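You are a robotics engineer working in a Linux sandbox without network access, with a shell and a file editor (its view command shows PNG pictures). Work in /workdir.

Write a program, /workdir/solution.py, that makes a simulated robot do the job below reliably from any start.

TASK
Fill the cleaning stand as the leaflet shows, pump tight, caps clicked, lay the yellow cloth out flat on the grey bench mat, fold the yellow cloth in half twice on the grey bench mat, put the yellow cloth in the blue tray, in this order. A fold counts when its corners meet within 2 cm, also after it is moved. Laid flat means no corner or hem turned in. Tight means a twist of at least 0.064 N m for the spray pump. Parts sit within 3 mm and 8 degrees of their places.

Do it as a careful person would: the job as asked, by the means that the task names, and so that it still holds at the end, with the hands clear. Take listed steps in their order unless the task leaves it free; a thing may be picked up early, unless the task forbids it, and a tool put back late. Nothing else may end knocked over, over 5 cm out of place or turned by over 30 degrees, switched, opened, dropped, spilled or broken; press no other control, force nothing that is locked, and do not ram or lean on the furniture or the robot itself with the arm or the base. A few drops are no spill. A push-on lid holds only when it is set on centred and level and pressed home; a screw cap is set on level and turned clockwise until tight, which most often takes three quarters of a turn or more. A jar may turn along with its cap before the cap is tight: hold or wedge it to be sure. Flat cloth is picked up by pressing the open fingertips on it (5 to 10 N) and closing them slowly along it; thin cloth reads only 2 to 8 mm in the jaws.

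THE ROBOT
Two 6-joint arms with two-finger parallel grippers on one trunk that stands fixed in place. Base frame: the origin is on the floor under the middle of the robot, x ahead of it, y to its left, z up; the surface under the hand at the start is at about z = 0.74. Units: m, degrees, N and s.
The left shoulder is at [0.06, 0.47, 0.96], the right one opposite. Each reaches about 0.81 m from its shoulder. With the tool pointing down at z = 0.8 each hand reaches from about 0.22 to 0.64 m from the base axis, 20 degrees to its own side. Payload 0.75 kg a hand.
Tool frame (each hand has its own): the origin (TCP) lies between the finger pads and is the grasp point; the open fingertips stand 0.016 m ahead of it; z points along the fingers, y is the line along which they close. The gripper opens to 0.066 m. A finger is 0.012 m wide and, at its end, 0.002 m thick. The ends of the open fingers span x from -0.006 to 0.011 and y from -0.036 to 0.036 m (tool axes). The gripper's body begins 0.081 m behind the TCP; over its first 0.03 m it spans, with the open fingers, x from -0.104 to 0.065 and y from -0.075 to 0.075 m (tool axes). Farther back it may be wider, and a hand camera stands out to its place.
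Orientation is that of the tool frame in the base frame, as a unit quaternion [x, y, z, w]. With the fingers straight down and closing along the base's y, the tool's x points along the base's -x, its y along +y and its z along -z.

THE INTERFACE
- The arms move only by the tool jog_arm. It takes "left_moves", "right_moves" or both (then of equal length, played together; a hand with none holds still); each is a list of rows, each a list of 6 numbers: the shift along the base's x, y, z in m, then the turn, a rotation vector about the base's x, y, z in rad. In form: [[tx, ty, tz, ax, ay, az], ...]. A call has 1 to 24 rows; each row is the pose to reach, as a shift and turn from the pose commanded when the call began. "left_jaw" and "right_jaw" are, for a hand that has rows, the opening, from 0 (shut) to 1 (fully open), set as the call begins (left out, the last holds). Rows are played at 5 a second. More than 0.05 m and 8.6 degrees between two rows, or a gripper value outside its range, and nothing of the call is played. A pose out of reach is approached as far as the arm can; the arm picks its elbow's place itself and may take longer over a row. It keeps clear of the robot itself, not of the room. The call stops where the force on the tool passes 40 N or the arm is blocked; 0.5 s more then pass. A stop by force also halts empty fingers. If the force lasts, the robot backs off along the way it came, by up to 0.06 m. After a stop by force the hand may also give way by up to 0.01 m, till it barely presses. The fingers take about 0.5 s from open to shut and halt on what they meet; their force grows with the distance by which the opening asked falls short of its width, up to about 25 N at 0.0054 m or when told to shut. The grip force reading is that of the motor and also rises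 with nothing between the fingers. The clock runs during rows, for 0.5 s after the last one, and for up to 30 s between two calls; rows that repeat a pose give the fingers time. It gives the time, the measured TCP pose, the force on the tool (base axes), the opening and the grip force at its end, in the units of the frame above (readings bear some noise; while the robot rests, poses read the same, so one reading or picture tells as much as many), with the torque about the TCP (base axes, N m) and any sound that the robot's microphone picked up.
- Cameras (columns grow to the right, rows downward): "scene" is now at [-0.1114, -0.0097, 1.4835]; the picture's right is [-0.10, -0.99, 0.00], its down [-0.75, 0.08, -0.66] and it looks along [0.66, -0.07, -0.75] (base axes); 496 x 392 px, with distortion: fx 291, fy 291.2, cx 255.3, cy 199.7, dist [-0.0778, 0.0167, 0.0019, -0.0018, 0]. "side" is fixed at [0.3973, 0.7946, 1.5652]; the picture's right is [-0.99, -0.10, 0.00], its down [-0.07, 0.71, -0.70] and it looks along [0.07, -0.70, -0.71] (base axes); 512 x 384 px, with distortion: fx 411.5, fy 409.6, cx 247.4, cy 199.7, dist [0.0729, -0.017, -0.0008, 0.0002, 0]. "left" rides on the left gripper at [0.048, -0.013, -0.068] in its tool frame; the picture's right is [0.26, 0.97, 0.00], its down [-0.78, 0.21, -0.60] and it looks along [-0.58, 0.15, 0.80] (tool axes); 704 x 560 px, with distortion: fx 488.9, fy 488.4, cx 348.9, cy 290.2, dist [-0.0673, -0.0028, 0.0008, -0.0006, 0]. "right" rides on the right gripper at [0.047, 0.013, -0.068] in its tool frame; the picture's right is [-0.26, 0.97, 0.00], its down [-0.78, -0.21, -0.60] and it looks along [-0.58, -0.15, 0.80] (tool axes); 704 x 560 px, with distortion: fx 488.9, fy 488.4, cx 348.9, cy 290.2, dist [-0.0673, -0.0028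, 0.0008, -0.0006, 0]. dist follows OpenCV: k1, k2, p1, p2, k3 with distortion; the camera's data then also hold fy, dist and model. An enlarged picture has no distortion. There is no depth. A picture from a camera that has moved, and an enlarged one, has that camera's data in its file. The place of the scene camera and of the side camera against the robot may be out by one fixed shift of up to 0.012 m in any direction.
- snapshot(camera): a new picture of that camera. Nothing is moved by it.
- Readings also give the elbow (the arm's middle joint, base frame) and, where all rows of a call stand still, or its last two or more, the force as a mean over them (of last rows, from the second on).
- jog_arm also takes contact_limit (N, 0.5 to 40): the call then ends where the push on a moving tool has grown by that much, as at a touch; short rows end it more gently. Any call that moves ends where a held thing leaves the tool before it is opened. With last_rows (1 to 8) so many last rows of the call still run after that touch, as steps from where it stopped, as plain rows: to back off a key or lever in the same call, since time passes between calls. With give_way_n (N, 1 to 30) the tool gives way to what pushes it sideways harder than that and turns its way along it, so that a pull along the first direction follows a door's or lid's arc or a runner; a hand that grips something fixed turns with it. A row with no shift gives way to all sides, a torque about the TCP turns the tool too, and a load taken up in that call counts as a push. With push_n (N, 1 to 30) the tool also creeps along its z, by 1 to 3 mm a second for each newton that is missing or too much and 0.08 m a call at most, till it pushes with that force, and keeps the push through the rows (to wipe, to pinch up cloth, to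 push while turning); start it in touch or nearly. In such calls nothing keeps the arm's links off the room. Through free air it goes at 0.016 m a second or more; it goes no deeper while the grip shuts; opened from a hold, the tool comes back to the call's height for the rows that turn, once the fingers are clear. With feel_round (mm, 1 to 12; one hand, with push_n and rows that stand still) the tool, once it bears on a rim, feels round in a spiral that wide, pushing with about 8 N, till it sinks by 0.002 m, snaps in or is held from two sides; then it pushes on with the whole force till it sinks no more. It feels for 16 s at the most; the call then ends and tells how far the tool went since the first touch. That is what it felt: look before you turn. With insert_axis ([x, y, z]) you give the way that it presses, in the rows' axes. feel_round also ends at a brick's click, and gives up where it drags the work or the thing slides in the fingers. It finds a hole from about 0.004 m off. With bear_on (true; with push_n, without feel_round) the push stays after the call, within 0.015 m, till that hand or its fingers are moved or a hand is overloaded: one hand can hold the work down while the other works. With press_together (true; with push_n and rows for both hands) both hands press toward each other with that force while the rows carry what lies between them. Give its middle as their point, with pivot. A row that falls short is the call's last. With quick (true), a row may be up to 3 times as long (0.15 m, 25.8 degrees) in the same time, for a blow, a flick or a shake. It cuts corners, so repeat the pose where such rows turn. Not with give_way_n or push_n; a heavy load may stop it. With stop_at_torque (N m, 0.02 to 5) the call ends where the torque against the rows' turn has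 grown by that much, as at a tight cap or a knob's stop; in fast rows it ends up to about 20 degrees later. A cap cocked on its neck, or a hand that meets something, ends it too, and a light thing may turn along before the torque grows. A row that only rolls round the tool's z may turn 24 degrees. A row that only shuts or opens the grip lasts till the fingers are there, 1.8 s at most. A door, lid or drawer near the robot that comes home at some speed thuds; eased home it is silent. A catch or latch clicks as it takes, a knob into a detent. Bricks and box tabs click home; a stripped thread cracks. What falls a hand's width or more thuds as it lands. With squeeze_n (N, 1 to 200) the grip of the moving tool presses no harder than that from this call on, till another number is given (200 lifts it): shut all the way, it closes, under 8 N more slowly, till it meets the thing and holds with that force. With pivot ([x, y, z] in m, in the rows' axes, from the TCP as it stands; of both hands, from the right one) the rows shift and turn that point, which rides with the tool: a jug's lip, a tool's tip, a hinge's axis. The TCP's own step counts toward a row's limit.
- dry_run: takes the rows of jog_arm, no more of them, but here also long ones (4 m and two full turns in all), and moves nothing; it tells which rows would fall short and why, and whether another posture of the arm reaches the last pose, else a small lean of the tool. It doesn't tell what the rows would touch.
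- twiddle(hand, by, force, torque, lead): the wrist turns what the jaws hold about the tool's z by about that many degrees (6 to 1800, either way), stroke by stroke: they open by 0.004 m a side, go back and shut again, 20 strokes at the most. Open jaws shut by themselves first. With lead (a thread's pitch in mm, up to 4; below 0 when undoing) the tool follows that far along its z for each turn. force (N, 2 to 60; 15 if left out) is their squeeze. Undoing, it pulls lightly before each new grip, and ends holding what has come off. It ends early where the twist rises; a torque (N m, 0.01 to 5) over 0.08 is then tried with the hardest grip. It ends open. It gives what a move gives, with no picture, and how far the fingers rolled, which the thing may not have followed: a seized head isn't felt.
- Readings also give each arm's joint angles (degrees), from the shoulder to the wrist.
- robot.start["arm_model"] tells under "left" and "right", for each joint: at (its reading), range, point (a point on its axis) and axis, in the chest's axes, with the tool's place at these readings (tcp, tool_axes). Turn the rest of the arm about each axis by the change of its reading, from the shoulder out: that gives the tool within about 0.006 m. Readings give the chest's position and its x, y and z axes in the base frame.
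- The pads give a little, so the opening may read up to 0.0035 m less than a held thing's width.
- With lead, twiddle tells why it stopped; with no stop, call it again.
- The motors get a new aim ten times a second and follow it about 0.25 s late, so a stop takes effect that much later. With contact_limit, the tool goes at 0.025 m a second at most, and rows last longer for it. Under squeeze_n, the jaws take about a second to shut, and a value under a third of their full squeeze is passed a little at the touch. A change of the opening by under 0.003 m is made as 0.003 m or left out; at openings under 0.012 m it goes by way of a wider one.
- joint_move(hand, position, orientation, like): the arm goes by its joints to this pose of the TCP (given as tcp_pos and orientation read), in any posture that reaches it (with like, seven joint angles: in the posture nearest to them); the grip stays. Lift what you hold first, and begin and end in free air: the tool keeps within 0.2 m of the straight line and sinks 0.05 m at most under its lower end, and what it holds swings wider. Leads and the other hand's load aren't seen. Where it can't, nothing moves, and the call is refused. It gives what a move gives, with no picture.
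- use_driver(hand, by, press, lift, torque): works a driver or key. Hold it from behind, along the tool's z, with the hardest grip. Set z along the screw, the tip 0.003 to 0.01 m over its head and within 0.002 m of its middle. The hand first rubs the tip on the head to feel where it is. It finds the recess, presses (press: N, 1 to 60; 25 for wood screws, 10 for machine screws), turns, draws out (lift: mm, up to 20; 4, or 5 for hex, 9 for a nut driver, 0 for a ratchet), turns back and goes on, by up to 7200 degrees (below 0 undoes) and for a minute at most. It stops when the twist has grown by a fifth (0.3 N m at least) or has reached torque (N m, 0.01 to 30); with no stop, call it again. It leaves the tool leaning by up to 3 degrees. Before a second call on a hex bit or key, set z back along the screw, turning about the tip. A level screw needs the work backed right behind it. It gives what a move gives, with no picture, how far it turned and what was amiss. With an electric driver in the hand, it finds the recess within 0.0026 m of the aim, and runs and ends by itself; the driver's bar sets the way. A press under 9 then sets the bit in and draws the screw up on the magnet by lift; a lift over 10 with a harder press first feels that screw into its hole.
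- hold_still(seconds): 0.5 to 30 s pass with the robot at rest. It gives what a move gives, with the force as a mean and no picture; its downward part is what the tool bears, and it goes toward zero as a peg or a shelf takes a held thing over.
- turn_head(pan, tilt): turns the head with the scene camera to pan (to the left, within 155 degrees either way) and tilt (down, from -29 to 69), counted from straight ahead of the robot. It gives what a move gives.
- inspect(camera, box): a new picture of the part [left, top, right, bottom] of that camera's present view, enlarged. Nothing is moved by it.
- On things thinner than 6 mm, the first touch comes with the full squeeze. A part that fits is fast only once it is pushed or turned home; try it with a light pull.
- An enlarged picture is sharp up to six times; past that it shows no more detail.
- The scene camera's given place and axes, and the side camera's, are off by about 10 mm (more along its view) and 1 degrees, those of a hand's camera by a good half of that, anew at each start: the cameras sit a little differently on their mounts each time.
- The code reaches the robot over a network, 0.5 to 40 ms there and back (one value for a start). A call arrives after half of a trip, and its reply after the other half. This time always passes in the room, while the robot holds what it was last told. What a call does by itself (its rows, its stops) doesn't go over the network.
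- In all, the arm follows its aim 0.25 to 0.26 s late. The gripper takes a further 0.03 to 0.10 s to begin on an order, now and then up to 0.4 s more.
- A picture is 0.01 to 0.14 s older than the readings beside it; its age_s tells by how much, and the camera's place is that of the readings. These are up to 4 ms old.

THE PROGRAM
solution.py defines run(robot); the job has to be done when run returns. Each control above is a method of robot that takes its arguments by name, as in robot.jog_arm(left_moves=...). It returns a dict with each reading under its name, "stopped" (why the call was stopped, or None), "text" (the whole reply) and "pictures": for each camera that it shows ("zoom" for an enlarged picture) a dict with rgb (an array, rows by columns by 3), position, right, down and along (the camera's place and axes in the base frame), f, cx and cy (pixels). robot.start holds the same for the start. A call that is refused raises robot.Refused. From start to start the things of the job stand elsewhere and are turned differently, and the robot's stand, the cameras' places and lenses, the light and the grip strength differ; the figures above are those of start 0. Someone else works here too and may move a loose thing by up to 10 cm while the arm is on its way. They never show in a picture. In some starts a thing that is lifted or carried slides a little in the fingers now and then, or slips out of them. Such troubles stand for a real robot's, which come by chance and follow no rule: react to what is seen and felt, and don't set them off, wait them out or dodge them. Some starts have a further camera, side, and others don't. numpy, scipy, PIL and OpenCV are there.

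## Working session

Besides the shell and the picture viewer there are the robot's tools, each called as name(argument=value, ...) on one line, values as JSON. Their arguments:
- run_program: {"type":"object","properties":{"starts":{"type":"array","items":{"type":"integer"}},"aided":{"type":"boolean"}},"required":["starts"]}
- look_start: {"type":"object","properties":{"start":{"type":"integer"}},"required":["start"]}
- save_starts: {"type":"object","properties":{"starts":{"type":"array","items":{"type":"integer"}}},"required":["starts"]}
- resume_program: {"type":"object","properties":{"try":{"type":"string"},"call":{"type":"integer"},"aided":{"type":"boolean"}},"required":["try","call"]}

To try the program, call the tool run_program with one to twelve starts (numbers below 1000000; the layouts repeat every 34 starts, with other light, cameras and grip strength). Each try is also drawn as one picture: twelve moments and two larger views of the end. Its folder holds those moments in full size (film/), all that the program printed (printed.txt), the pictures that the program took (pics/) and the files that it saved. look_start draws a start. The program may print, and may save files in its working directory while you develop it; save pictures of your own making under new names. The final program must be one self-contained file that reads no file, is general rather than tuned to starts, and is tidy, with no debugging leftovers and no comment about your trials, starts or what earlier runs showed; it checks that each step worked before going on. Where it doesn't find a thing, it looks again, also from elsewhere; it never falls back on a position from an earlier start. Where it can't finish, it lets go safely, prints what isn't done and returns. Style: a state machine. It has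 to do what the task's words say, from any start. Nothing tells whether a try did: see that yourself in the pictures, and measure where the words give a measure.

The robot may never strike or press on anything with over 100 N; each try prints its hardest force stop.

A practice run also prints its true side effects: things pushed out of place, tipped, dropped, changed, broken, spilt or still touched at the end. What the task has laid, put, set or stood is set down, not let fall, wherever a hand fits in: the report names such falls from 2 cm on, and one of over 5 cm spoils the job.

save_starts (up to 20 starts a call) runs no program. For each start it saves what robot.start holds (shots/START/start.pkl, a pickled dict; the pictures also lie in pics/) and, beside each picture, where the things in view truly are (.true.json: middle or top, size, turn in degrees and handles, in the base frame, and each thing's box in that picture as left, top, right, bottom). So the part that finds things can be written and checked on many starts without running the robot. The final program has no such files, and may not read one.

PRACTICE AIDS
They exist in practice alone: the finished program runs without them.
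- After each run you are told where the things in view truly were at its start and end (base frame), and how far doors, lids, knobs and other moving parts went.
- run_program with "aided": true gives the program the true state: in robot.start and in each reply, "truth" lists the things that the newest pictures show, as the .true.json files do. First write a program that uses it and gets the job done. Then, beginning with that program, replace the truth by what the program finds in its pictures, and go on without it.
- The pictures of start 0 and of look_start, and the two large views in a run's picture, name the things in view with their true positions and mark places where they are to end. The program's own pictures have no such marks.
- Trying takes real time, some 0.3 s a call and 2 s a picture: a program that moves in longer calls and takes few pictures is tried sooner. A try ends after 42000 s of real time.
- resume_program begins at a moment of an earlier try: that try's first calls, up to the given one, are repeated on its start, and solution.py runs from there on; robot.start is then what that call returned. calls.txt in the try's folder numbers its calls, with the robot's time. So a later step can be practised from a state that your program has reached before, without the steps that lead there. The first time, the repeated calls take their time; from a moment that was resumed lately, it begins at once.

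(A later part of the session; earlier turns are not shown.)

```bash
cd /workdir/dev; sed -i 's/b=layout(s); T/b,_=layout(s); T/' t_lay.py; python3 t_lay.py
```

```text
0 tray 0.495 -0.332 leaflet x-x0: left 0.348 mid 0.348 right 9.000 block y-yc 0.326 x-x0 0.04 bottle r 0.561
1 tray 0.445 -0.282 leaflet x-x0: left 0.354 mid 0.350 right 9.000 block y-yc 0.224 x-x0 0.04 bottle r 0.499
2 tray 0.445 -0.432 leaflet x-x0: left 0.354 mid 9.000 right 9.000 block y-yc 0.166 x-x0 0.16 bottle r 0.553
3 tray 0.445 -0.382 leaflet x-x0: left 0.348 mid 9.000 right 9.000 block y-yc 0.270 x-x0 0.04 bottle r 0.531
4 tray 0.445 -0.382 leaflet x-x0: left 0.364 mid 9.000 right 9.000 block y-yc 0.298 x-x0 0.03 bottle r 0.531
5 tray 0.445 -0.332 leaflet x-x0: left 0.292 mid 9.000 right 9.000 block y-yc 0.304 x-x0 0.11 bottle r 0.513
6 tray 0.395 -0.332 leaflet x-x0: left 0.358 mid 0.382 right 0.406 block y-yc 0.250 x-x0 0.10 bottle r 0.466
7 tray 0.445 -0.432 leaflet x-x0: left 0.348 mid 0.348 right 9.000 block y-yc 0.220 x-x0 0.03 bottle r 0.553
8 tray 0.395 -0.432 leaflet x-x0: left 0.348 mid 0.348 right 9.000 block y-yc 0.350 x-x0 0.06 bottle r 0.509
9 tray 0.445 -0.382 leaflet x-x0: left 0.348 mid 0.348 right 9.000 block y-yc 0.244 x-x0 0.03 bottle r 0.531
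10 tray 0.445 -0.482 leaflet x-x0: left 0.328 mid 0.328 right 9.000 block y-yc 0.310 x-x0 0.04 bottle r 0.578
11 tray 0.445 -0.482 leaflet x-x0: left 0.366 mid 0.392 right 9.000 block y-yc 0.240 x-x0 0.06 bottle r 0.578
12 tray 0.445 -0.282 leaflet x-x0: left 0.344 mid 0.370 right 9.000 block y-yc 0.298 x-x0 0.06 bottle r 0.499
13 tray 0.445 -0.382 leaflet x-x0: left 0.348 mid 0.348 right 9.000 block y-yc 0.328 x-x0 0.02 bottle r 0.531
14 tray 0.445 -0.382 leaflet x-x0: left 0.348 mid 0.348 right 9.000 block y-yc 0.214 x-x0 0.05 bottle r 0.531
15 tray 0.445 -0.382 leaflet x-x0: left 0.348 mid 0.348 right 9.000 block y-yc 0.196 x-x0 0.04 bottle r 0.531
16 tray 0.495 -0.382 leaflet x-x0: left 0.348 mid 0.348 right 9.000 block y-yc 0.312 x-x0 0.03 bottle r 0.577
17 tray 0.445 -0.382 leaflet x-x0: left 0.348 mid 0.348 right 9.000 block y-yc 0.256 x-x0 0.05 bottle r 0.531
18 tray 0.395 -0.432 leaflet x-x0: left 0.354 mid 9.000 right 9.000 block y-yc 0.240 x-x0 0.09 bottle r 0.509
19 tray 0.445 -0.382 leaflet x-x0: left 0.348 mid 0.348 right 9.000 block y-yc 0.274 x-x0 0.02 bottle r 0.531
20 tray 0.445 -0.382 leaflet x-x0: left 0.348 mid 0.348 right 9.000 block y-yc 0.190 x-x0 0.07 bottle r 0.531
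21 tray 0.445 -0.282 leaflet x-x0: left 0.374 mid 9.000 right 9.000 block y-yc 0.334 x-x0 0.04 bottle r 0.499
22 tray 0.445 -0.482 leaflet x-x0: left 0.348 mid 0.348 right 9.000 block y-yc 0.232 x-x0 0.05 bottle r 0.578
23 tray 0.445 -0.282 leaflet x-x0: left 0.348 mid 0.348 right 9.000 block y-yc 0.332 x-x0 0.02 bottle r 0.499
24 tray 0.495 -0.330 leaflet x-x0: left 0.348 mid 0.348 right 9.000 block y-yc 0.194 x-x0 0.02 bottle r 0.560
25 tray 0.445 -0.532 leaflet x-x0: left 0.348 mid 0.348 right 9.000 block y-yc 0.286 x-x0 0.04 bottle r 0.607
26 tray 0.445 -0.382 leaflet x-x0: left 0.348 mid 0.348 right 9.000 block y-yc 0.218 x-x0 0.06 bottle r 0.531
27 tray 0.445 -0.332 leaflet x-x0: left 0.348 mid 0.348 right 9.000 block y-yc 0.296 x-x0 0.04 bottle r 0.513
28 tray 0.445 -0.382 leaflet x-x0: left 0.340 mid 9.000 right 9.000 block y-yc 0.300 x-x0 0.09 bottle r 0.531
29 tray 0.445 -0.480 leaflet x-x0: left 0.348 mid 0.348 right 9.000 block y-yc 0.362 x-x0 0.12 bottle r 0.577
30 tray 0.495 -0.382 leaflet x-x0: left 0.348 mid 0.348 right 9.000 block y-yc 0.214 x-x0 0.04 bottle r 0.577
31 tray 0.445 -0.380 leaflet x-x0: left 0.348 mid 0.348 right 9.000 block y-yc 0.302 x-x0 0.06 bottle r 0.530
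32 tray 0.495 -0.382 leaflet x-x0: left 0.348 mid 0.348 right 9.000 block y-yc 0.336 x-x0 0.03 bottle r 0.577
33 tray 0.445 -0.282 leaflet x-x0: left 0.348 mid 0.348 right 9.000 block y-yc 0.274 x-x0 0.04 bottle r 0.499
```

```bash
cd /workdir; python3 - <<'E'
import re
def sub(f,a,b,n=1):
    s=open(f).read(); assert a in s,(f,a); open(f,'w').write(s.replace(a,b) if n==0 else s.replace(a,b,n))
f='parts/p40_arm.py'
sub(f,'FEELING = {"push_n", "contact_limit", "stop_at_torque"}\n','COMPLIANCE = np.array([0.25, 0.14, 0.13, 0.8, 0.8, 5.0]) * DEG  # of each joint, per N m\n')
sub(f,"        self.lean, self.trim = np.zeros(6), np.zeros(6)\n","        self.lean = np.zeros(6)\n")
sub(f,"self.lean * band + self.trim)","self.lean * band)")
s=open(f).read()
a=s.index("    def correction("); b=s.index("\n\nclass Cell")
s=s[:a]+'''    def bearing_down(self, force):
        """The change of the joints' aims that makes a blocked tool press straight down with that force."""
        return COMPLIANCE * jacobian(self.hand, self.q)[2] * -force
'''+s[b:]
a=s.index("    def settle("); b=s.index("    def stay(")
s=s[:a]+s[b:]
s=s.replace("        arm.trim = np.zeros(6)\n","").replace("arm.aim, arm.anchored, arm.trim = arm.q.copy(), False, np.zeros(6)","arm.aim, arm.anchored = arm.q.copy(), False")
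s=s.replace('        if stopped or "push_n" in options:\n','        if stopped:\n')
a=s.index("    def stay("); b=s.index("    def view(")
s=s[:a]+'''    def grip(self, jaws, rows=1, **options):
        """Stand still while the fingers go to these openings."""
        self.play({hand: [self.arms[hand].aim] * rows for hand in jaws}, jaws, **options)

'''+s[b:]
open(f,'w').write(s)
sub('parts/p20_body.py',"bend < q[2] < 150 * DEG","bend < q[2] < 136 * DEG")
f='parts/p55_things.py'
sub(f,'("spray bottle", 14, 81.6)','("spray bottle", 19.5, 81.6)'); sub(f,'("spray pump", 70.5, 88.5)','("spray pump", 71, 88.5)'); sub(f,'("swab tube", 64, 75)','("swab tube", 66.5, 75)')
f='parts/p65_bench.py'
sub(f,"for right in (0.19, 0.57)]","for right in (0.17, 0.46, 0.72)]")
sub(f,'''        cloth = ndimage.binary_opening(votes(views, CELLS, 8, 0, "yellow") > 0.4)
        self.heap = np.minimum(0.006 * cloth + ndimage.distance_transform_edt(cloth) * CELL, 0.055)
        return views
''','''        self.mark_cloth(views)
        return views

    def mark_cloth(self, views):
        cloth = ndimage.binary_opening(votes(views, CELLS, 8, 0, "yellow") > 0.4)
        self.heap = np.minimum(0.006 * cloth + ndimage.distance_transform_edt(cloth) * CELL, 0.055)
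''')
sub(f,'''        room = np.maximum(points[:, 2] - TABLE - cell_values(self.heap, points), 0.004)
        room[cell_values(self.heap, points) == 0] = 1
''','''        heap = cell_values(self.heap, points) * ("cloth" not in ignore)
        room = np.where(heap > 0, np.maximum(points[:, 2] - TABLE - heap, 0.004), 1.0)
''')
E
cat > parts/p72_mover.py <<'E'
class Mover:
    """Takes the hands through free air."""

    def __init__(self, bench):
        self.bench, self.cell, self.planner = bench, bench.cell, Planner(bench)

    def travel(self, goals, width=None, load=None):
        """Go to a pose for each hand, on a clear route; load is the grip on a part that comes along."""
        arms, paths = self.cell.arms, {}
        for hand, goal in goals.items():
            legs = self.planner.route(hand, arms[hand].pose, goal, max(arms[hand].width, width or 0), load)
            paths[hand] = [pose for leg in legs for pose in leg + leg[-1:]][:-1]
        self.cell.follow(paths, None if width is None else dict.fromkeys(goals, width))
        for hand, goal in goals.items():
            if length(arms[hand].pose.p - goal.p) > 0.009:
                self.cell.anchor(hand, goal)
            if length(arms[hand].pose.p - goal.p) > 0.014:
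                raise Trouble(f"the {hand} hand falls short")

    def park(self, hands=HANDS):
        away = {hand: PARKED[hand] for hand in hands if length(self.cell.arms[hand].pose.p - PARKED[hand].p) > 0.03}
        if away:
            self.travel(away)

    def withdraw(self, hand):
        """Take an empty hand up and away, from wherever it has come to a stop."""
        arm = self.cell.arms[hand]
        if length(arm.pose.p - PARKED[hand].p) > 0.03:
            high = pulled_in(hand, (arm.pose * HOVER).shifted(UP * max(0, TABLE + 0.15 - arm.pose.p[2])))
            self.cell.play({hand: arm.aims_along(straight(hand, arm.pose, arm.pose * HOVER, 0.012)
                                                 + straight(hand, arm.pose * HOVER, high, 0.025))})
            self.cell.anchor(hand, high)
            try:
                self.park([hand])
            except Trouble:
                self.cell.anchor(hand, PARKED[hand])


E
cat > parts/p75_stand.py <<'E'
# ---------------------------------------------------------------- filling the stand

CLICK_FORCES = (6, 12, 18, 24, 30)
NUDGES = np.array([[0, 0, 0], [0, 0, 0], [1, 1, 0], [-1, -1, 0], [1, -1, 0], [-1, 1, 0]]) * MM


def seat_of(name, base):
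    return base.pose * Pose(np.r_[HOLES.get(name, (0, 0))[:2], MOUNTS[name][1]] * MM, np.eye(3))


def entry_of(name):
    return (MOUNTS[name][2] - MOUNTS[name][1]) * MM


def wobble(shift, rise, tilt):
    return twists(np.diag([shift, shift, rise]), np.eye(3)[:2] * tilt)


class Fitter(Mover):
    """Picks the parts up and mounts them."""

    def __init__(self, bench):
        super().__init__(bench)
        self.hand, self.load, self.origin = "left", None, None

    @property
    def arm(self):
        return self.cell.arms[self.hand]

    def use(self, hand):
        self.park(set(HANDS) - {hand})
        self.hand = hand

    def glide(self, *legs):
        """Go straight from pose to pose; each leg is a pose and the length of the rows that lead to it."""
        starts = [self.arm.pose] + [pose for pose, _ in legs]
        self.cell.follow({self.hand: [pose for start, (end, step) in zip(starts, legs)
                                      for pose in straight(self.hand, start, end, step)]})

    def plan(self, name):
        """The next transfer of a part, and whether it leads to the part's seat."""
        start, end = self.bench.things[name].pose, seat_of(name, self.bench.things[MOUNTS[name][0]])
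        end = Pose(end.p, np.eye(3))
        direct = self.planner.transfer(name, start, end, entry_of(name))
        if direct and direct.cost < 90:
            return direct, True
        relay = self.planner.relay(name, start, end, entry_of(name))
        if not direct and not relay:
            raise Trouble(f"no grip on the {name} is within reach")
        return (relay, False) if relay and (not direct or relay.cost < direct.cost) else (direct, True)

    def hover_over(self, grip, tool, gap):
        """Go near a part with open fingers, and look whether and exactly where it is; returns the tool pose to suit."""
        name = grip.name
        thing = self.bench.things[name]
        before = thing.pose
        self.travel({self.hand: tool * HOVER}, grip.opening(gap))
        views, others = [self.cell.view(self.hand)], self.bench.others(name)
        found = Thing(thing.shape, before)
        if name in self.bench.mounted:
            edges = fit_edges(found, views, wobble(1.5 * MM, 1.5 * MM, 2 * DEG), others)
        else:
            edges = home_in(found, views, others)
        colour = colour_share(name, found, views, others)
        note("  hover", name, edges, colour, before.offset_to(found.pose)[:3] * 1e3)
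        if edges < (0.3 if colour is None or colour > 0.25 else 0.55):
            self.bench.forget(name)
            raise Trouble(f"the {name} is not where it was")
        thing.pose = found.pose
        if is_lying(thing):
            return found.pose * before.inverse() * tool
        return tool.shifted(found.point(grip.height) - before.world(UP * grip.height))

    def close_on(self, grip, tool):
        """Bring the open fingers round a part and shut them on it."""
        opening = self.arm.width
        self.glide((tool.toward(tool * HOVER, 0.25), 0.025), (tool, 0.008))
        note("  at", self.arm.pose.offset_to(tool)[:3] * 1e3)
        if length(self.arm.pose.p - tool.p) > 0.007:
            raise Trouble(f"the fingers did not get round the {grip.name}")
        self.cell.grip({self.hand: 0}, 2, squeeze_n=grip.part.squeeze)
        note("  width", self.arm.width * 1e3, grip.width * 1e3)
        if not 0.65 * grip.width < self.arm.width < grip.width + 0.004:
            self.let_go(opening)
            raise Trouble(f"the fingers did not close on the {grip.name}")

    def pick(self, transfer):
        grip = transfer.grip
        self.use(transfer.hand)
        self.close_on(grip, self.hover_over(grip, transfer.pick.tool, transfer.pick.gap))
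        part = self.bench.things.pop(grip.name)
        axis = self.arm.pose.R.T @ part.pose.R[:, 2] * [1, 0, 1]
        middle = self.arm.pose.local(part.point(grip.height)) * [1, 0, 1]
        grip.held = Pose(middle - unit(axis) * grip.height, turn_between(grip.held.R[:, 2], axis) @ grip.held.R)
        self.load, self.origin = grip, self.arm.pose
        self.glide((self.arm.pose.shifted(UP * 0.03), 0.012))
        self.check_hold()

    def check_hold(self):
        grip = self.load
        if self.arm.width < grip.width * 0.4:
            self.load = None
            raise Trouble(f"the {grip.name} has slipped out of the fingers")

    def carry(self, goal):
        self.travel({self.hand: goal}, load=self.load)
        self.check_hold()

    def let_go(self, width):
        """Open the fingers and draw them back."""
        self.cell.grip({self.hand: width}, squeeze_n=200)
        self.load = None
        clear = self.arm.pose * HOVER
        self.glide((self.arm.pose.toward(clear, 0.3), 0.01), (clear, 0.025))
        if not self.arm.anchored:
            self.cell.anchor(self.hand, clear)

    def set_down(self, tool, place):
        """Put the load down at a place on the bench, with the tool about at that pose."""
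        grip = self.load
        self.carry(tool.shifted(UP * 0.028))
        self.refit_load([self.cell.view(self.hand)])
        self.glide((self.tool_for(place).shifted(-UP * 0.002), 0.007))
        self.let_go(grip.opening(0.012))
        self.bench.things[grip.name] = Thing(grip.part.shape, place)
        if home_in(self.bench.things[grip.name], [self.cell.view(self.hand)], self.bench.others(grip.name)) < 0.45:
            self.bench.forget(grip.name)
            raise Trouble(f"the {grip.name} did not stay where it was put")

    def tool_for(self, place):
        """The tool pose, turned as little as may be, that holds the load's axis on that of the place."""
        held, tool = self.load.held, self.arm.pose
        R = turn_between(tool.R @ held.R[:, 2], place.R[:, 2]) @ tool.R
        return Pose(place.p - R @ held.p, R)

    def refit_load(self, views):
        """Find how the part sits in the fingers now."""
        grip, held, tool, others = self.load, self.load.held, self.arm.pose, self.bench.others()
        thing, pivot = Thing(grip.part.shape, tool * held), tool.R @ held.R[:, 2] * grip.height
        x, y, z = tool.R.T
        freedom = twists([x * 1.5 * MM, y * 0.5 * MM, z * 1.5 * MM], [y * 2.5 * DEG, x * 0.7 * DEG, z * 0.7 * DEG], pivot)
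        edges = fit_edges(thing, views, freedom, others)
        if edges < 0.6:
            other = Thing(thing.shape, tool * held)
            for step in (2.0, 1.0):
                steps = np.arange(-6, 7)[:, None] * step
                take_best(other, views, grid_of(twists(steps * x * MM), twists(steps * z * MM),
                                                twists(turns=steps * y * 2 * DEG, about=pivot)), others, step * MM)
            edges, thing = max((edges, thing), (fit_edges(other, views, freedom, others) - 0.03, other), key=lambda pair: pair[0])
        note("  in hand", edges, (tool.inverse() * thing.pose).p * 1e3 - held.p * 1e3,
             angle_between(thing.pose.R[:, 2], tool.R @ held.R[:, 2]) / DEG)
        grip.held = tool.inverse() * thing.pose

    def sight_seat(self):
        """Look at the held part and its seat together; returns the seat as the hand's camera has it."""
        bench, name = self.bench, self.load.name
        base_name = MOUNTS[name][0]
        base = bench.things[base_name]
        rim = seat_of(name, base).p + UP * entry_of(name)
        views = [self.cell.view(self.hand), self.cell.view("scene", rim + UP * 0.02, 0.07)]
        others = bench.others(base_name) + [Thing(PARTS[name].shape, self.arm.pose * self.load.held)]
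        if base_name != "stand":
            note("  base", fit_edges(base, views, wobble(0.7 * MM, 0.5 * MM, 1 * DEG), others))
        near = Thing(base.shape, base.pose)
        e1 = fit_edges(near, views[:1], twists(np.diag([1.5, 1.5, 0.5]) * MM), others)
        far = Thing(base.shape, near.pose)
        e2 = fit_edges(far, views[1:], twists(views[1].pose.R.T[:2] * 2 * MM), others)
        note("  sight", e1, e2, (near.pose.p - base.pose.p) * 1e3, (far.pose.p - near.pose.p) * 1e3)
        views[1].pose = views[1].pose.shifted(near.pose.p - far.pose.p)
        self.refit_load(views)
        return seat_of(name, near)

    def insert(self):
        """Lower the load into its seat; where it lands on the rim, lift it, look and try again."""
        entry = entry_of(self.load.name)
        caught = max(entry - 0.008, 0)
        self.cell.heard = ""
        for nudge in NUDGES:
            seat = self.sight_seat()
            goal = self.tool_for(Pose(seat.p + nudge, np.eye(3)))
            self.glide((goal.shifted(UP * (entry + 0.006)), 0.008), (goal.shifted(UP * caught), 0.004))
            note("  caught", goal.shifted(UP * caught).offset_to(self.arm.pose)[:3] * 1e3)
            if self.arm.pose.p[2] < goal.p[2] + caught + 0.005:
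                self.glide((goal.shifted(-UP * 0.0015), 0.005))
                note("  in", goal.offset_to(self.arm.pose)[:3] * 1e3)
                if self.arm.pose.p[2] < goal.p[2] + 0.005:
                    return seat
            self.glide((goal.shifted(UP * (entry + 0.012)), 0.008))
            self.check_hold()
        raise Trouble(f"the {self.load.name} does not go into its place")

    def press_home(self):
        """Press the cap straight down, harder and harder, till it clicks; returns whether it did."""
        rest = self.arm.aim
        for force in CLICK_FORCES:
            if "snap" in self.cell.heard or not self.arm.anchored:
                break
            self.cell.play({self.hand: [rest + self.arm.bearing_down(force)] * 2})
            note("  press", force, self.arm.pose.p * 1e3, TAP.last[self.hand + "_contact_force"])
        if self.arm.anchored:
            self.cell.play({self.hand: [rest]})
        return "snap" in self.cell.heard

    def check_mount(self, name, seat):
        """Look whether the part sits in its place; if it leans or stands proud there, note how."""
        views = [self.cell.view(self.hand), self.cell.view("scene", seat.p + UP * 0.04, 0.07)]
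        thing, others, axis = Thing(PARTS[name].shape, seat), self.bench.others(name), seat.R[:, 2]
        take_best(thing, views, twists(np.outer(np.arange(-3, 9) * MM, axis)), others)
        edges = fit_edges(thing, views, wobble(1 * MM, 1.5 * MM, 2.5 * DEG), others)
        if edges < 0.55:
            other, leans = Thing(thing.shape, seat), np.arange(-24, 25, 4)[:, None] * DEG
            take_best(other, views, grid_of(twists(np.outer(np.arange(0, 26, 3) * MM, axis)),
                                            *(twists(turns=leans * way, about=axis * 0.012) for way in np.eye(3)[:2])),
                      others, 2 * MM)
            edges, thing = max((edges, thing), (fit_edges(other, views, wobble(2 * MM, 2 * MM, 3 * DEG), others) - 0.08, other),
                               key=lambda pair: pair[0])
        note("  mounted", name, edges, (thing.pose.p - seat.p) * 1e3, angle_between(thing.pose.R[:, 2], UP) / DEG)
        if edges < 0.42:
            self.bench.forget(name)
            raise Trouble(f"the {name} is not in its place")
        self.bench.things[name] = thing
        if length(thing.pose.p - seat.p) > 0.0045 or angle_between(thing.pose.R[:, 2], UP) > 7 * DEG:
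            self.bench.mounted.discard(name)
            raise Trouble(f"the {name} does not sit right")
        self.bench.mounted.add(name)

    def screwing_stroke(self):
        """A grip on the pump's collar from above, and the longest clockwise run of tool poses that is clear."""
        pump, best = self.bench.things["spray pump"], (0, None, None)
        for lean in (0, 6, 12, 18):
            grip = Grip("spray pump", lean * DEG, *COLLAR_GRIP)
            tools = [Pose(pump.point(grip.height) - UP * grip.height, rot_z(-yaw)) * grip.held.inverse()
                     for yaw in np.arange(0, 360, 8) * DEG]
            clear = [all(within_reach("left", pose) and self.bench.arm_room(
                "left", pose, grip.opening(0.014), ["spray pump", "spray bottle"]) > 0.003 for pose in (tool, tool * HOVER))
                for tool in tools]
            for fits, run in itertools.groupby(zip(clear * 2, tools * 2), key=lambda pair: pair[0]):
                run = [tool for _, tool in run]
                if fits and len(run) - lean > best[0]:
                    best = len(run) - lean, grip, run
        if not best[1]:
            raise Trouble("the hand has no room to turn the pump")
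        return best[1:]


E
python3 - <<'E'
def sub(f,a,b):
    s=open(f).read(); assert a in s,(f,a); open(f,'w').write(s.replace(a,b,1))
f='/workdir/parts/p55_things.py'
sub(f,"def __init__(self, name, lean, height, ahead):","def __init__(self, name, lean, height, ahead, aside=0.003):")
sub(f,'''        self.pad = np.array([0.003, 0, ahead])
        R = rot_y(np.pi + lean)
        self.held = Pose(self.pad - R[:, 2] * height, R)''','''        R = rot_y(np.pi + lean)
        self.held = Pose([aside, 0, ahead] - R[:, 2] * height, R)''')
sub('/workdir/parts/p75_stand.py',"CLICK_FORCES = (6, 12, 18, 24, 30)\n","CLICK_FORCES = (6, 12, 18, 24, 30)\nCOLLAR_GRIP = 0.0645, 0.011, 0.001\n")
sub('/workdir/parts/p65_bench.py','''    def refresh(self):''','''    def forget(self, name):
        self.things.pop(name, None)
        self.mounted.discard(name)

    def refresh(self):''')
E
```

```text
(no output)
```

```bash
cd /workdir; ls; wc -l parts/* dev/*.py
```

```text
dev
out
parts
pics
runs
shots
solution.py
start0
   204 parts/p00_base.py
    60 parts/p10_kin.py
    80 parts/p20_body.py
   166 parts/p30_calib.py
    62 parts/p31_fingers.py
   191 parts/p40_arm.py
   238 parts/p50_shapes.py
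   128 parts/p55_things.py
   183 parts/p60_see.py
   131 parts/p65_bench.py
   143 parts/p70_plan.py
    38 parts/p72_mover.py
   246 parts/p75_stand.py
    54 parts/p80_outline.py
     7 dev/build.py
    34 dev/dv.py
    33 dev/e1.py
    50 dev/e2.py
    22 dev/e3.py
    54 dev/e4.py
    69 dev/e_cloth.py
    24 dev/e_common.py
    29 dev/fit1.py
    41 dev/fit2.py
    32 dev/harness.py
    25 dev/kin.py
    52 dev/lib0.py
    12 dev/mk.py
    15 dev/mont.py
    73 dev/sfm.py
    17 dev/t_cal.py
    12 dev/t_cl0.py
    10 dev/t_cl1.py
    31 dev/t_col.py
    28 dev/t_design.py
    38 dev/t_det.py
    11 dev/t_exp.py
    25 dev/t_fing.py
    19 dev/t_fing2.py
    19 dev/t_grip.py
    24 dev/t_k.py
    11 dev/t_lay.py
    12 dev/t_lf.py
    12 dev/t_log.py
    24 dev/t_out.py
    10 dev/t_p2.py
    12 dev/t_p3.py
    41 dev/t_plan.py
    15 dev/t_prof.py
    36 dev/t_prof2.py
    45 dev/t_prof3.py
    30 dev/t_prof4.py
    23 dev/t_tau.py
    16 dev/tab.py
  3017 total
```

```bash
cd /workdir; cat parts/p00_base.py parts/p10_kin.py parts/p20_body.py
```

```text
"""Fill the cleaning stand, then flatten, fold and put away the yellow cloth.

The program calibrates both arms and the cameras against each other, finds every thing by
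fitting its shape to the pictures, and works through the job as a state machine in which
each state checks its own result. Lengths are in metres, angles in radians.
"""
import itertools

import cv2
import numpy as np
from scipy import ndimage
from scipy.optimize import least_squares
from scipy.spatial import cKDTree
from scipy.spatial.transform import Rotation

MM = 1e-3
DEG = np.pi / 180
UP = np.array([0.0, 0.0, 1.0])
TABLE = 0.74
HANDS = ("left", "right")


class Trouble(Exception):
    """A step did not work out; the state machine looks again and retries it."""


def note(*words):
    """Report progress."""
    print(*words)


# ---------------------------------------------------------------- geometry

def unit(v):
    v = np.asarray(v, float)
    return v / np.maximum(np.linalg.norm(v, axis=-1, keepdims=True), 1e-12)


def length(v):
    return np.linalg.norm(v, axis=-1)


def wrap(angle):
    return (angle + np.pi) % (2 * np.pi) - np.pi


def heading(angle):
    return np.array([np.cos(angle), np.sin(angle), 0.0])


def bearing(v):
    return np.arctan2(v[1], v[0])


def at_height(point, z):
    return np.array([point[0], point[1], z])


def rot_y(a):
    c, s = np.cos(a), np.sin(a)
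    return np.array([[c, 0, s], [0, 1, 0], [-s, 0, c]])


def rot_z(a):
    c, s = np.cos(a), np.sin(a)
    return np.array([[c, -s, 0], [s, c, 0], [0, 0, 1]])


def turn(rotvec):
    return cv2.Rodrigues(np.asarray(rotvec, float))[0]


def rotvec_of(matrix):
    return Rotation.from_matrix(matrix).as_rotvec()


def turn_between(a, b):
    """The shortest rotation that takes direction a to direction b."""
    axis = np.cross(a, b)
    return turn(unit(axis) * np.arctan2(length(axis), np.dot(a, b)))


def angle_between(a, b):
    return np.arctan2(length(np.cross(a, b)), np.dot(a, b))


def across(axis):
    """Two unit vectors at right angles to the axis and to each other."""
    first = unit(np.cross(axis, UP if abs(axis[2]) < 0.9 else [1.0, 0.0, 0.0]))
    return first, np.cross(axis, first)


def frame_along(way):
    return np.c_[(*across(unit(way)), unit(way))]


def tool_down(yaw, tilt=0.0):
    """Fingers down, leaning by tilt toward the heading yaw, along which the camera looks."""
    return rot_z(yaw) @ rot_y(-tilt) @ np.diag([-1.0, 1.0, -1.0])


class Pose:
    """A place p and the axes R, as columns."""

    def __init__(self, p, R):
        self.p = np.array(p, float)
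        self.R = np.array(R, float)

    def __mul__(self, other):
        return Pose(self.p + self.R @ other.p, self.R @ other.R)

    def inverse(self):
        return Pose(-self.R.T @ self.p, self.R.T)

    def world(self, points):
        return np.asarray(points) @ self.R.T + self.p

    def local(self, points):
        return (np.asarray(points) - self.p) @ self.R

    def shifted(self, shift):
        return Pose(self.p + shift, self.R)

    def nudged(self, six):
        """Shifted and turned along its own axes."""
        return self * Pose(six[:3], turn(six[3:]))

    def offset_to(self, other):
        """The shift and the rotation vector that lead to the other pose, in base axes."""
        return np.r_[other.p - self.p, rotvec_of(other.R @ self.R.T)]

    def toward(self, other, share):
        step = self.offset_to(other) * share
        return Pose(self.p + step[:3], turn(step[3:]) @ self.R)


# ---------------------------------------------------------------- pictures

class View:
    """A picture with the camera that took it: its lens, its pose, and the reading that this is based on."""

    def __init__(self, picture, camera, basis, pose):
        self.rgb, self.camera, self.basis, self.pose = picture["rgb"], camera, basis, pose
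        self.postures = {}
        self.focal = np.array([picture["f"], picture.get("fy", picture["f"])], float)
        self.centre = np.array([picture["cx"], picture["cy"]], float)
        self.dist = np.array(picture.get("dist", np.zeros(5)), float)
        self.size = np.array(self.rgb.shape[1::-1])
        self.hidden = np.zeros(self.rgb.shape[:2], bool)
        self.cache = {}

    def project(self, points):
        local = self.pose.local(points)
        flat = local[..., :2] / np.maximum(local[..., 2:], 1e-5)
        if self.dist.any():
            k1, k2, p1, p2, k3 = self.dist
            near = np.clip(flat, -1.1, 1.1)
            x, y = near[..., 0], near[..., 1]
            r2 = x * x + y * y
            gain = r2 * (k1 + r2 * (k2 + r2 * k3))
            flat = flat + np.stack([x * gain + 2 * p1 * x * y + p2 * (r2 + 2 * x * x),
                                    y * gain + 2 * p2 * x * y + p1 * (r2 + 2 * y * y)], -1)
        return flat * self.focal + self.centre

    def undistort(self, pixels):
        flat = (np.asarray(pixels, float) - self.centre) / self.focal
        if not self.dist.any() or not flat.size:
            return flat
        return cv2.undistortPointsIter(flat.reshape(-1, 1, 2), np.eye(3), self.dist, None, None,
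                                       (3, 12, 1e-7)).reshape(flat.shape)

    def rays(self, pixels):
        flat = self.undistort(pixels)
        return unit(np.concatenate([flat, np.ones_like(flat[..., :1])], -1) @ self.pose.R.T)

    def on_level(self, pixels, z):
        """Where the rays through these pixels meet the height z."""
        rays = self.rays(pixels)
        return self.pose.p + rays * ((z - self.pose.p[2]) / rays[..., 2])[..., None]

    def shows(self, pixels, margin=0):
        """Which pixels lie in the picture and are not hidden by the robot."""
        inside = ((pixels >= margin) & (pixels <= self.size - 1 - margin)).all(-1)
        return inside & ~self.pick(self.hidden, pixels)

    def pick(self, image, pixels):
        at = np.clip(np.rint(pixels), 0, self.size - 1).astype(int)
        return image[at[..., 1], at[..., 0]]

    def pixel_size(self, point):
        return length(point - self.pose.p) / self.focal[0]


def sample(image, pixels):
    """The image's values at an array (rows, columns, 2) of places between pixels."""
    at = np.ascontiguousarray(pixels, np.float32)
    return cv2.remap(image, at, None, cv2.INTER_LINEAR, borderMode=cv2.BORDER_REPLICATE)


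def given_pose(picture):
    u, _, v = np.linalg.svd(np.c_[picture["right"], picture["down"], picture["along"]])
    return Pose(picture["position"], u @ v)


# ---------------------------------------------------------------- the arms' build

SHOULDER = {"left": np.array([0.06, 0.47, 0.96]), "right": np.array([0.06, -0.47, 0.96])}
UPPER_ARM, FOREARM, WRIST_TO_TCP = 0.30585, 0.3, 0.2
ELBOW_CRANK = 11.23 * DEG
JAW_SPAN = 0.066
CAMERA_MOUNT = {
    "left": Pose([0.0476, -0.0126, -0.0685], turn(np.array([-31.15, -23.96, 72.43]) * DEG)),
    "right": Pose([0.0476, 0.0126, -0.0683], turn(np.array([-25.63, -33.39, 100.81]) * DEG)),
}


def chain(hand, q):
    """The elbow, the wrist, the tool's pose and the joints' axes at the joint angles q."""
    waist = rot_z(q[0])
    upper = waist @ rot_y(q[1])
    fore = upper @ rot_y(q[2])
    rolled = fore @ rot_z(q[3])
    tool = rolled @ rot_y(q[4]) @ rot_z(q[5])
    elbow = SHOULDER[hand] + upper[:, 2] * UPPER_ARM
    wrist = elbow + fore[:, 2] * FOREARM
    axes = np.array([UP, waist[:, 1], waist[:, 1], fore[:, 2], rolled[:, 1], tool[:, 2]])
    return elbow, wrist, Pose(wrist + tool[:, 2] * WRIST_TO_TCP, tool), axes


def forward(hand, q):
    return chain(hand, q)[2]


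def jacobian(hand, q):
    elbow, wrist, tool, axes = chain(hand, q)
    pivots = np.array([SHOULDER[hand], SHOULDER[hand], elbow, wrist, wrist, wrist])
    return np.r_[np.cross(axes, tool.p - pivots).T, axes.T]


def inverse(hand, pose):
    """Joint angles for a tool pose, elbow up; the arm is straight where it falls short."""
    to_wrist = pose.p - pose.R[:, 2] * WRIST_TO_TCP - SHOULDER[hand]
    cosine = (to_wrist @ to_wrist - UPPER_ARM ** 2 - FOREARM ** 2) / (2 * UPPER_ARM * FOREARM)
    elbow = np.arccos(min(1.0, max(-1.0, cosine)))
    waist = bearing(to_wrist)
    shoulder = (np.arctan2(np.hypot(*to_wrist[:2]), to_wrist[2])
                - np.arctan2(FOREARM * np.sin(elbow), UPPER_ARM + FOREARM * np.cos(elbow)))
    m = (rot_z(waist) @ rot_y(shoulder + elbow)).T @ pose.R
    return np.array([waist, shoulder, elbow, np.arctan2(m[1, 2], m[0, 2]),
                     np.arccos(min(1.0, max(-1.0, m[2, 2]))), np.arctan2(m[2, 1], -m[2, 0])])


def read_joints(hand, reply):
    """The motors' angles, from the joint readings and the tool pose reading together."""
    a = np.array(reply[hand + "_joint angles"]) * DEG
    side = -1 if hand == "left" else 1
    q = np.array([side * a[0], a[1] + ELBOW_CRANK, a[3] - ELBOW_CRANK, side * a[4], a[5], side * a[6]])
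    read = Pose(reply[hand + "_tcp_pos"], Rotation.from_quat(reply[hand + "_orientation"]).as_matrix())
    weights = np.repeat([1 / (0.25 * MM), 1 / (0.06 * DEG)], 3)
    rows = np.r_[jacobian(hand, q) * weights[:, None], np.eye(6) / (0.03 * DEG)]
    misses = np.r_[forward(hand, q).offset_to(read) * weights, np.zeros(6)]
    return q + np.linalg.lstsq(rows, misses, rcond=None)[0]


# ---------------------------------------------------------------- the gripper's bulk

FINGER_SECTIONS = np.array([[16.3, -2, 9, 2], [-10, -11.5, 13, 14.5], [-45, -24, 19, 26], [-77, -22, 18, 22]]) * MM
GRIPPER_BOXES = np.array([[[-28, 28], [-75, 75], [-108, -77]], [[-108, -28], [-22, 22], [-135, -98]],
                          [[28, 66], [-27, 27], [-92, -67]], [[-38, 38], [-38, 38], [-228, -108]]]) * MM
FINGERTIP = np.array([0.0035, 0.0, 0.016])


def finger_pieces(width):
    """Both fingers as lists of eight corners, in the tool's axes."""
    return [np.array([[x, side * (width / 2 + y), z] for z, *xs, thick in FINGER_SECTIONS[k:k + 2]
                      for x in xs for y in (0, thick)]) for k in range(3) for side in (-1, 1)]


def body_pieces():
    return [np.array(list(itertools.product(*box))) for box in GRIPPER_BOXES]


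def skin(corners, spacing):
    """Points all over the surface of a piece with eight corners."""
    cube = corners.reshape(2, 2, 2, 3)
    shares = [np.linspace(0, 1, int(length(np.diff(cube, axis=k)).max() / spacing) + 2) for k in range(3)]
    grid = np.stack(np.meshgrid(*shares, indexing="ij"), -1).reshape(-1, 3)
    grid = grid[((grid == 0) | (grid == 1)).any(1)]
    weights = np.stack([1 - grid, grid], -1)
    return np.einsum("ni,nj,nk,ijkc->nc", weights[:, 0], weights[:, 1], weights[:, 2], cube)


BODY_SKIN = np.concatenate([skin(piece, 0.02) for piece in body_pieces()])
FINGER_SKIN = np.concatenate([skin(piece, 0.007 + 0.002 * k) for k, piece in enumerate(finger_pieces(0.002))])


def finger_skin(width):
    return FINGER_SKIN + np.outer(np.sign(FINGER_SKIN[:, 1]), [0, width / 2 - 0.001, 0])


def link_piece(start, end, radius):
    first, second = across(unit(end - start))
    return np.array([p + radius * (a * first + b * second) for p in (start, end) for a in (-1, 1) for b in (-1, 1)])


FOREARM_SKIN = skin(link_piece(np.zeros(3), UP * FOREARM, 0.034), 0.05)


def arm_pieces(hand, q, width):
    """The fingers, the gripper's body, the forearm and the upper arm, in base axes."""
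    elbow, wrist, tool, _ = chain(hand, q)
    return ([tool.world(piece) for piece in finger_pieces(width) + body_pieces()]
            + [link_piece(elbow, wrist, 0.036), link_piece(SHOULDER[hand], elbow, 0.05)])


def arm_skin(hand, pose, width):
    """Points on the fingers, then on the gripper's body and the forearm, with the tool at this pose."""
    elbow, wrist, _, _ = chain(hand, inverse(hand, pose))
    return np.r_[pose.world(np.r_[finger_skin(width), BODY_SKIN]), Pose(wrist, frame_along(elbow - wrist)).world(FOREARM_SKIN)]


def hide_pieces(view, pieces):
    """Mark the pixels that these convex pieces cover."""
    cover = np.zeros(view.hidden.shape, np.uint8)
    for piece in pieces:
        local = view.pose.local(skin(piece, 0.03))
        local = local[unit(local)[:, 2] > 0.25]
        if len(local) > 2:
            cv2.fillConvexPoly(cover, cv2.convexHull(np.rint(view.project(view.pose.world(local))).astype(np.int32)), 1)
    view.hidden = cv2.dilate(cover, np.ones((5, 5), np.uint8)) > 0


def within_reach(hand, pose, bend=16 * DEG):
    """Whether the joints can take the tool there, with some room to their limits."""
    q = inverse(hand, pose)
    return (q[1] < 79 * DEG and bend < q[2] < 136 * DEG and abs(q[3]) < 150 * DEG
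            and 10 * DEG < q[4] < 120 * DEG and abs(q[5]) < 166 * DEG)


def fingertip_drop(R, width):
    """How far the fingertips reach below the TCP."""
    return -(np.concatenate(finger_pieces(width)[:2]) @ R[2]).min()
```

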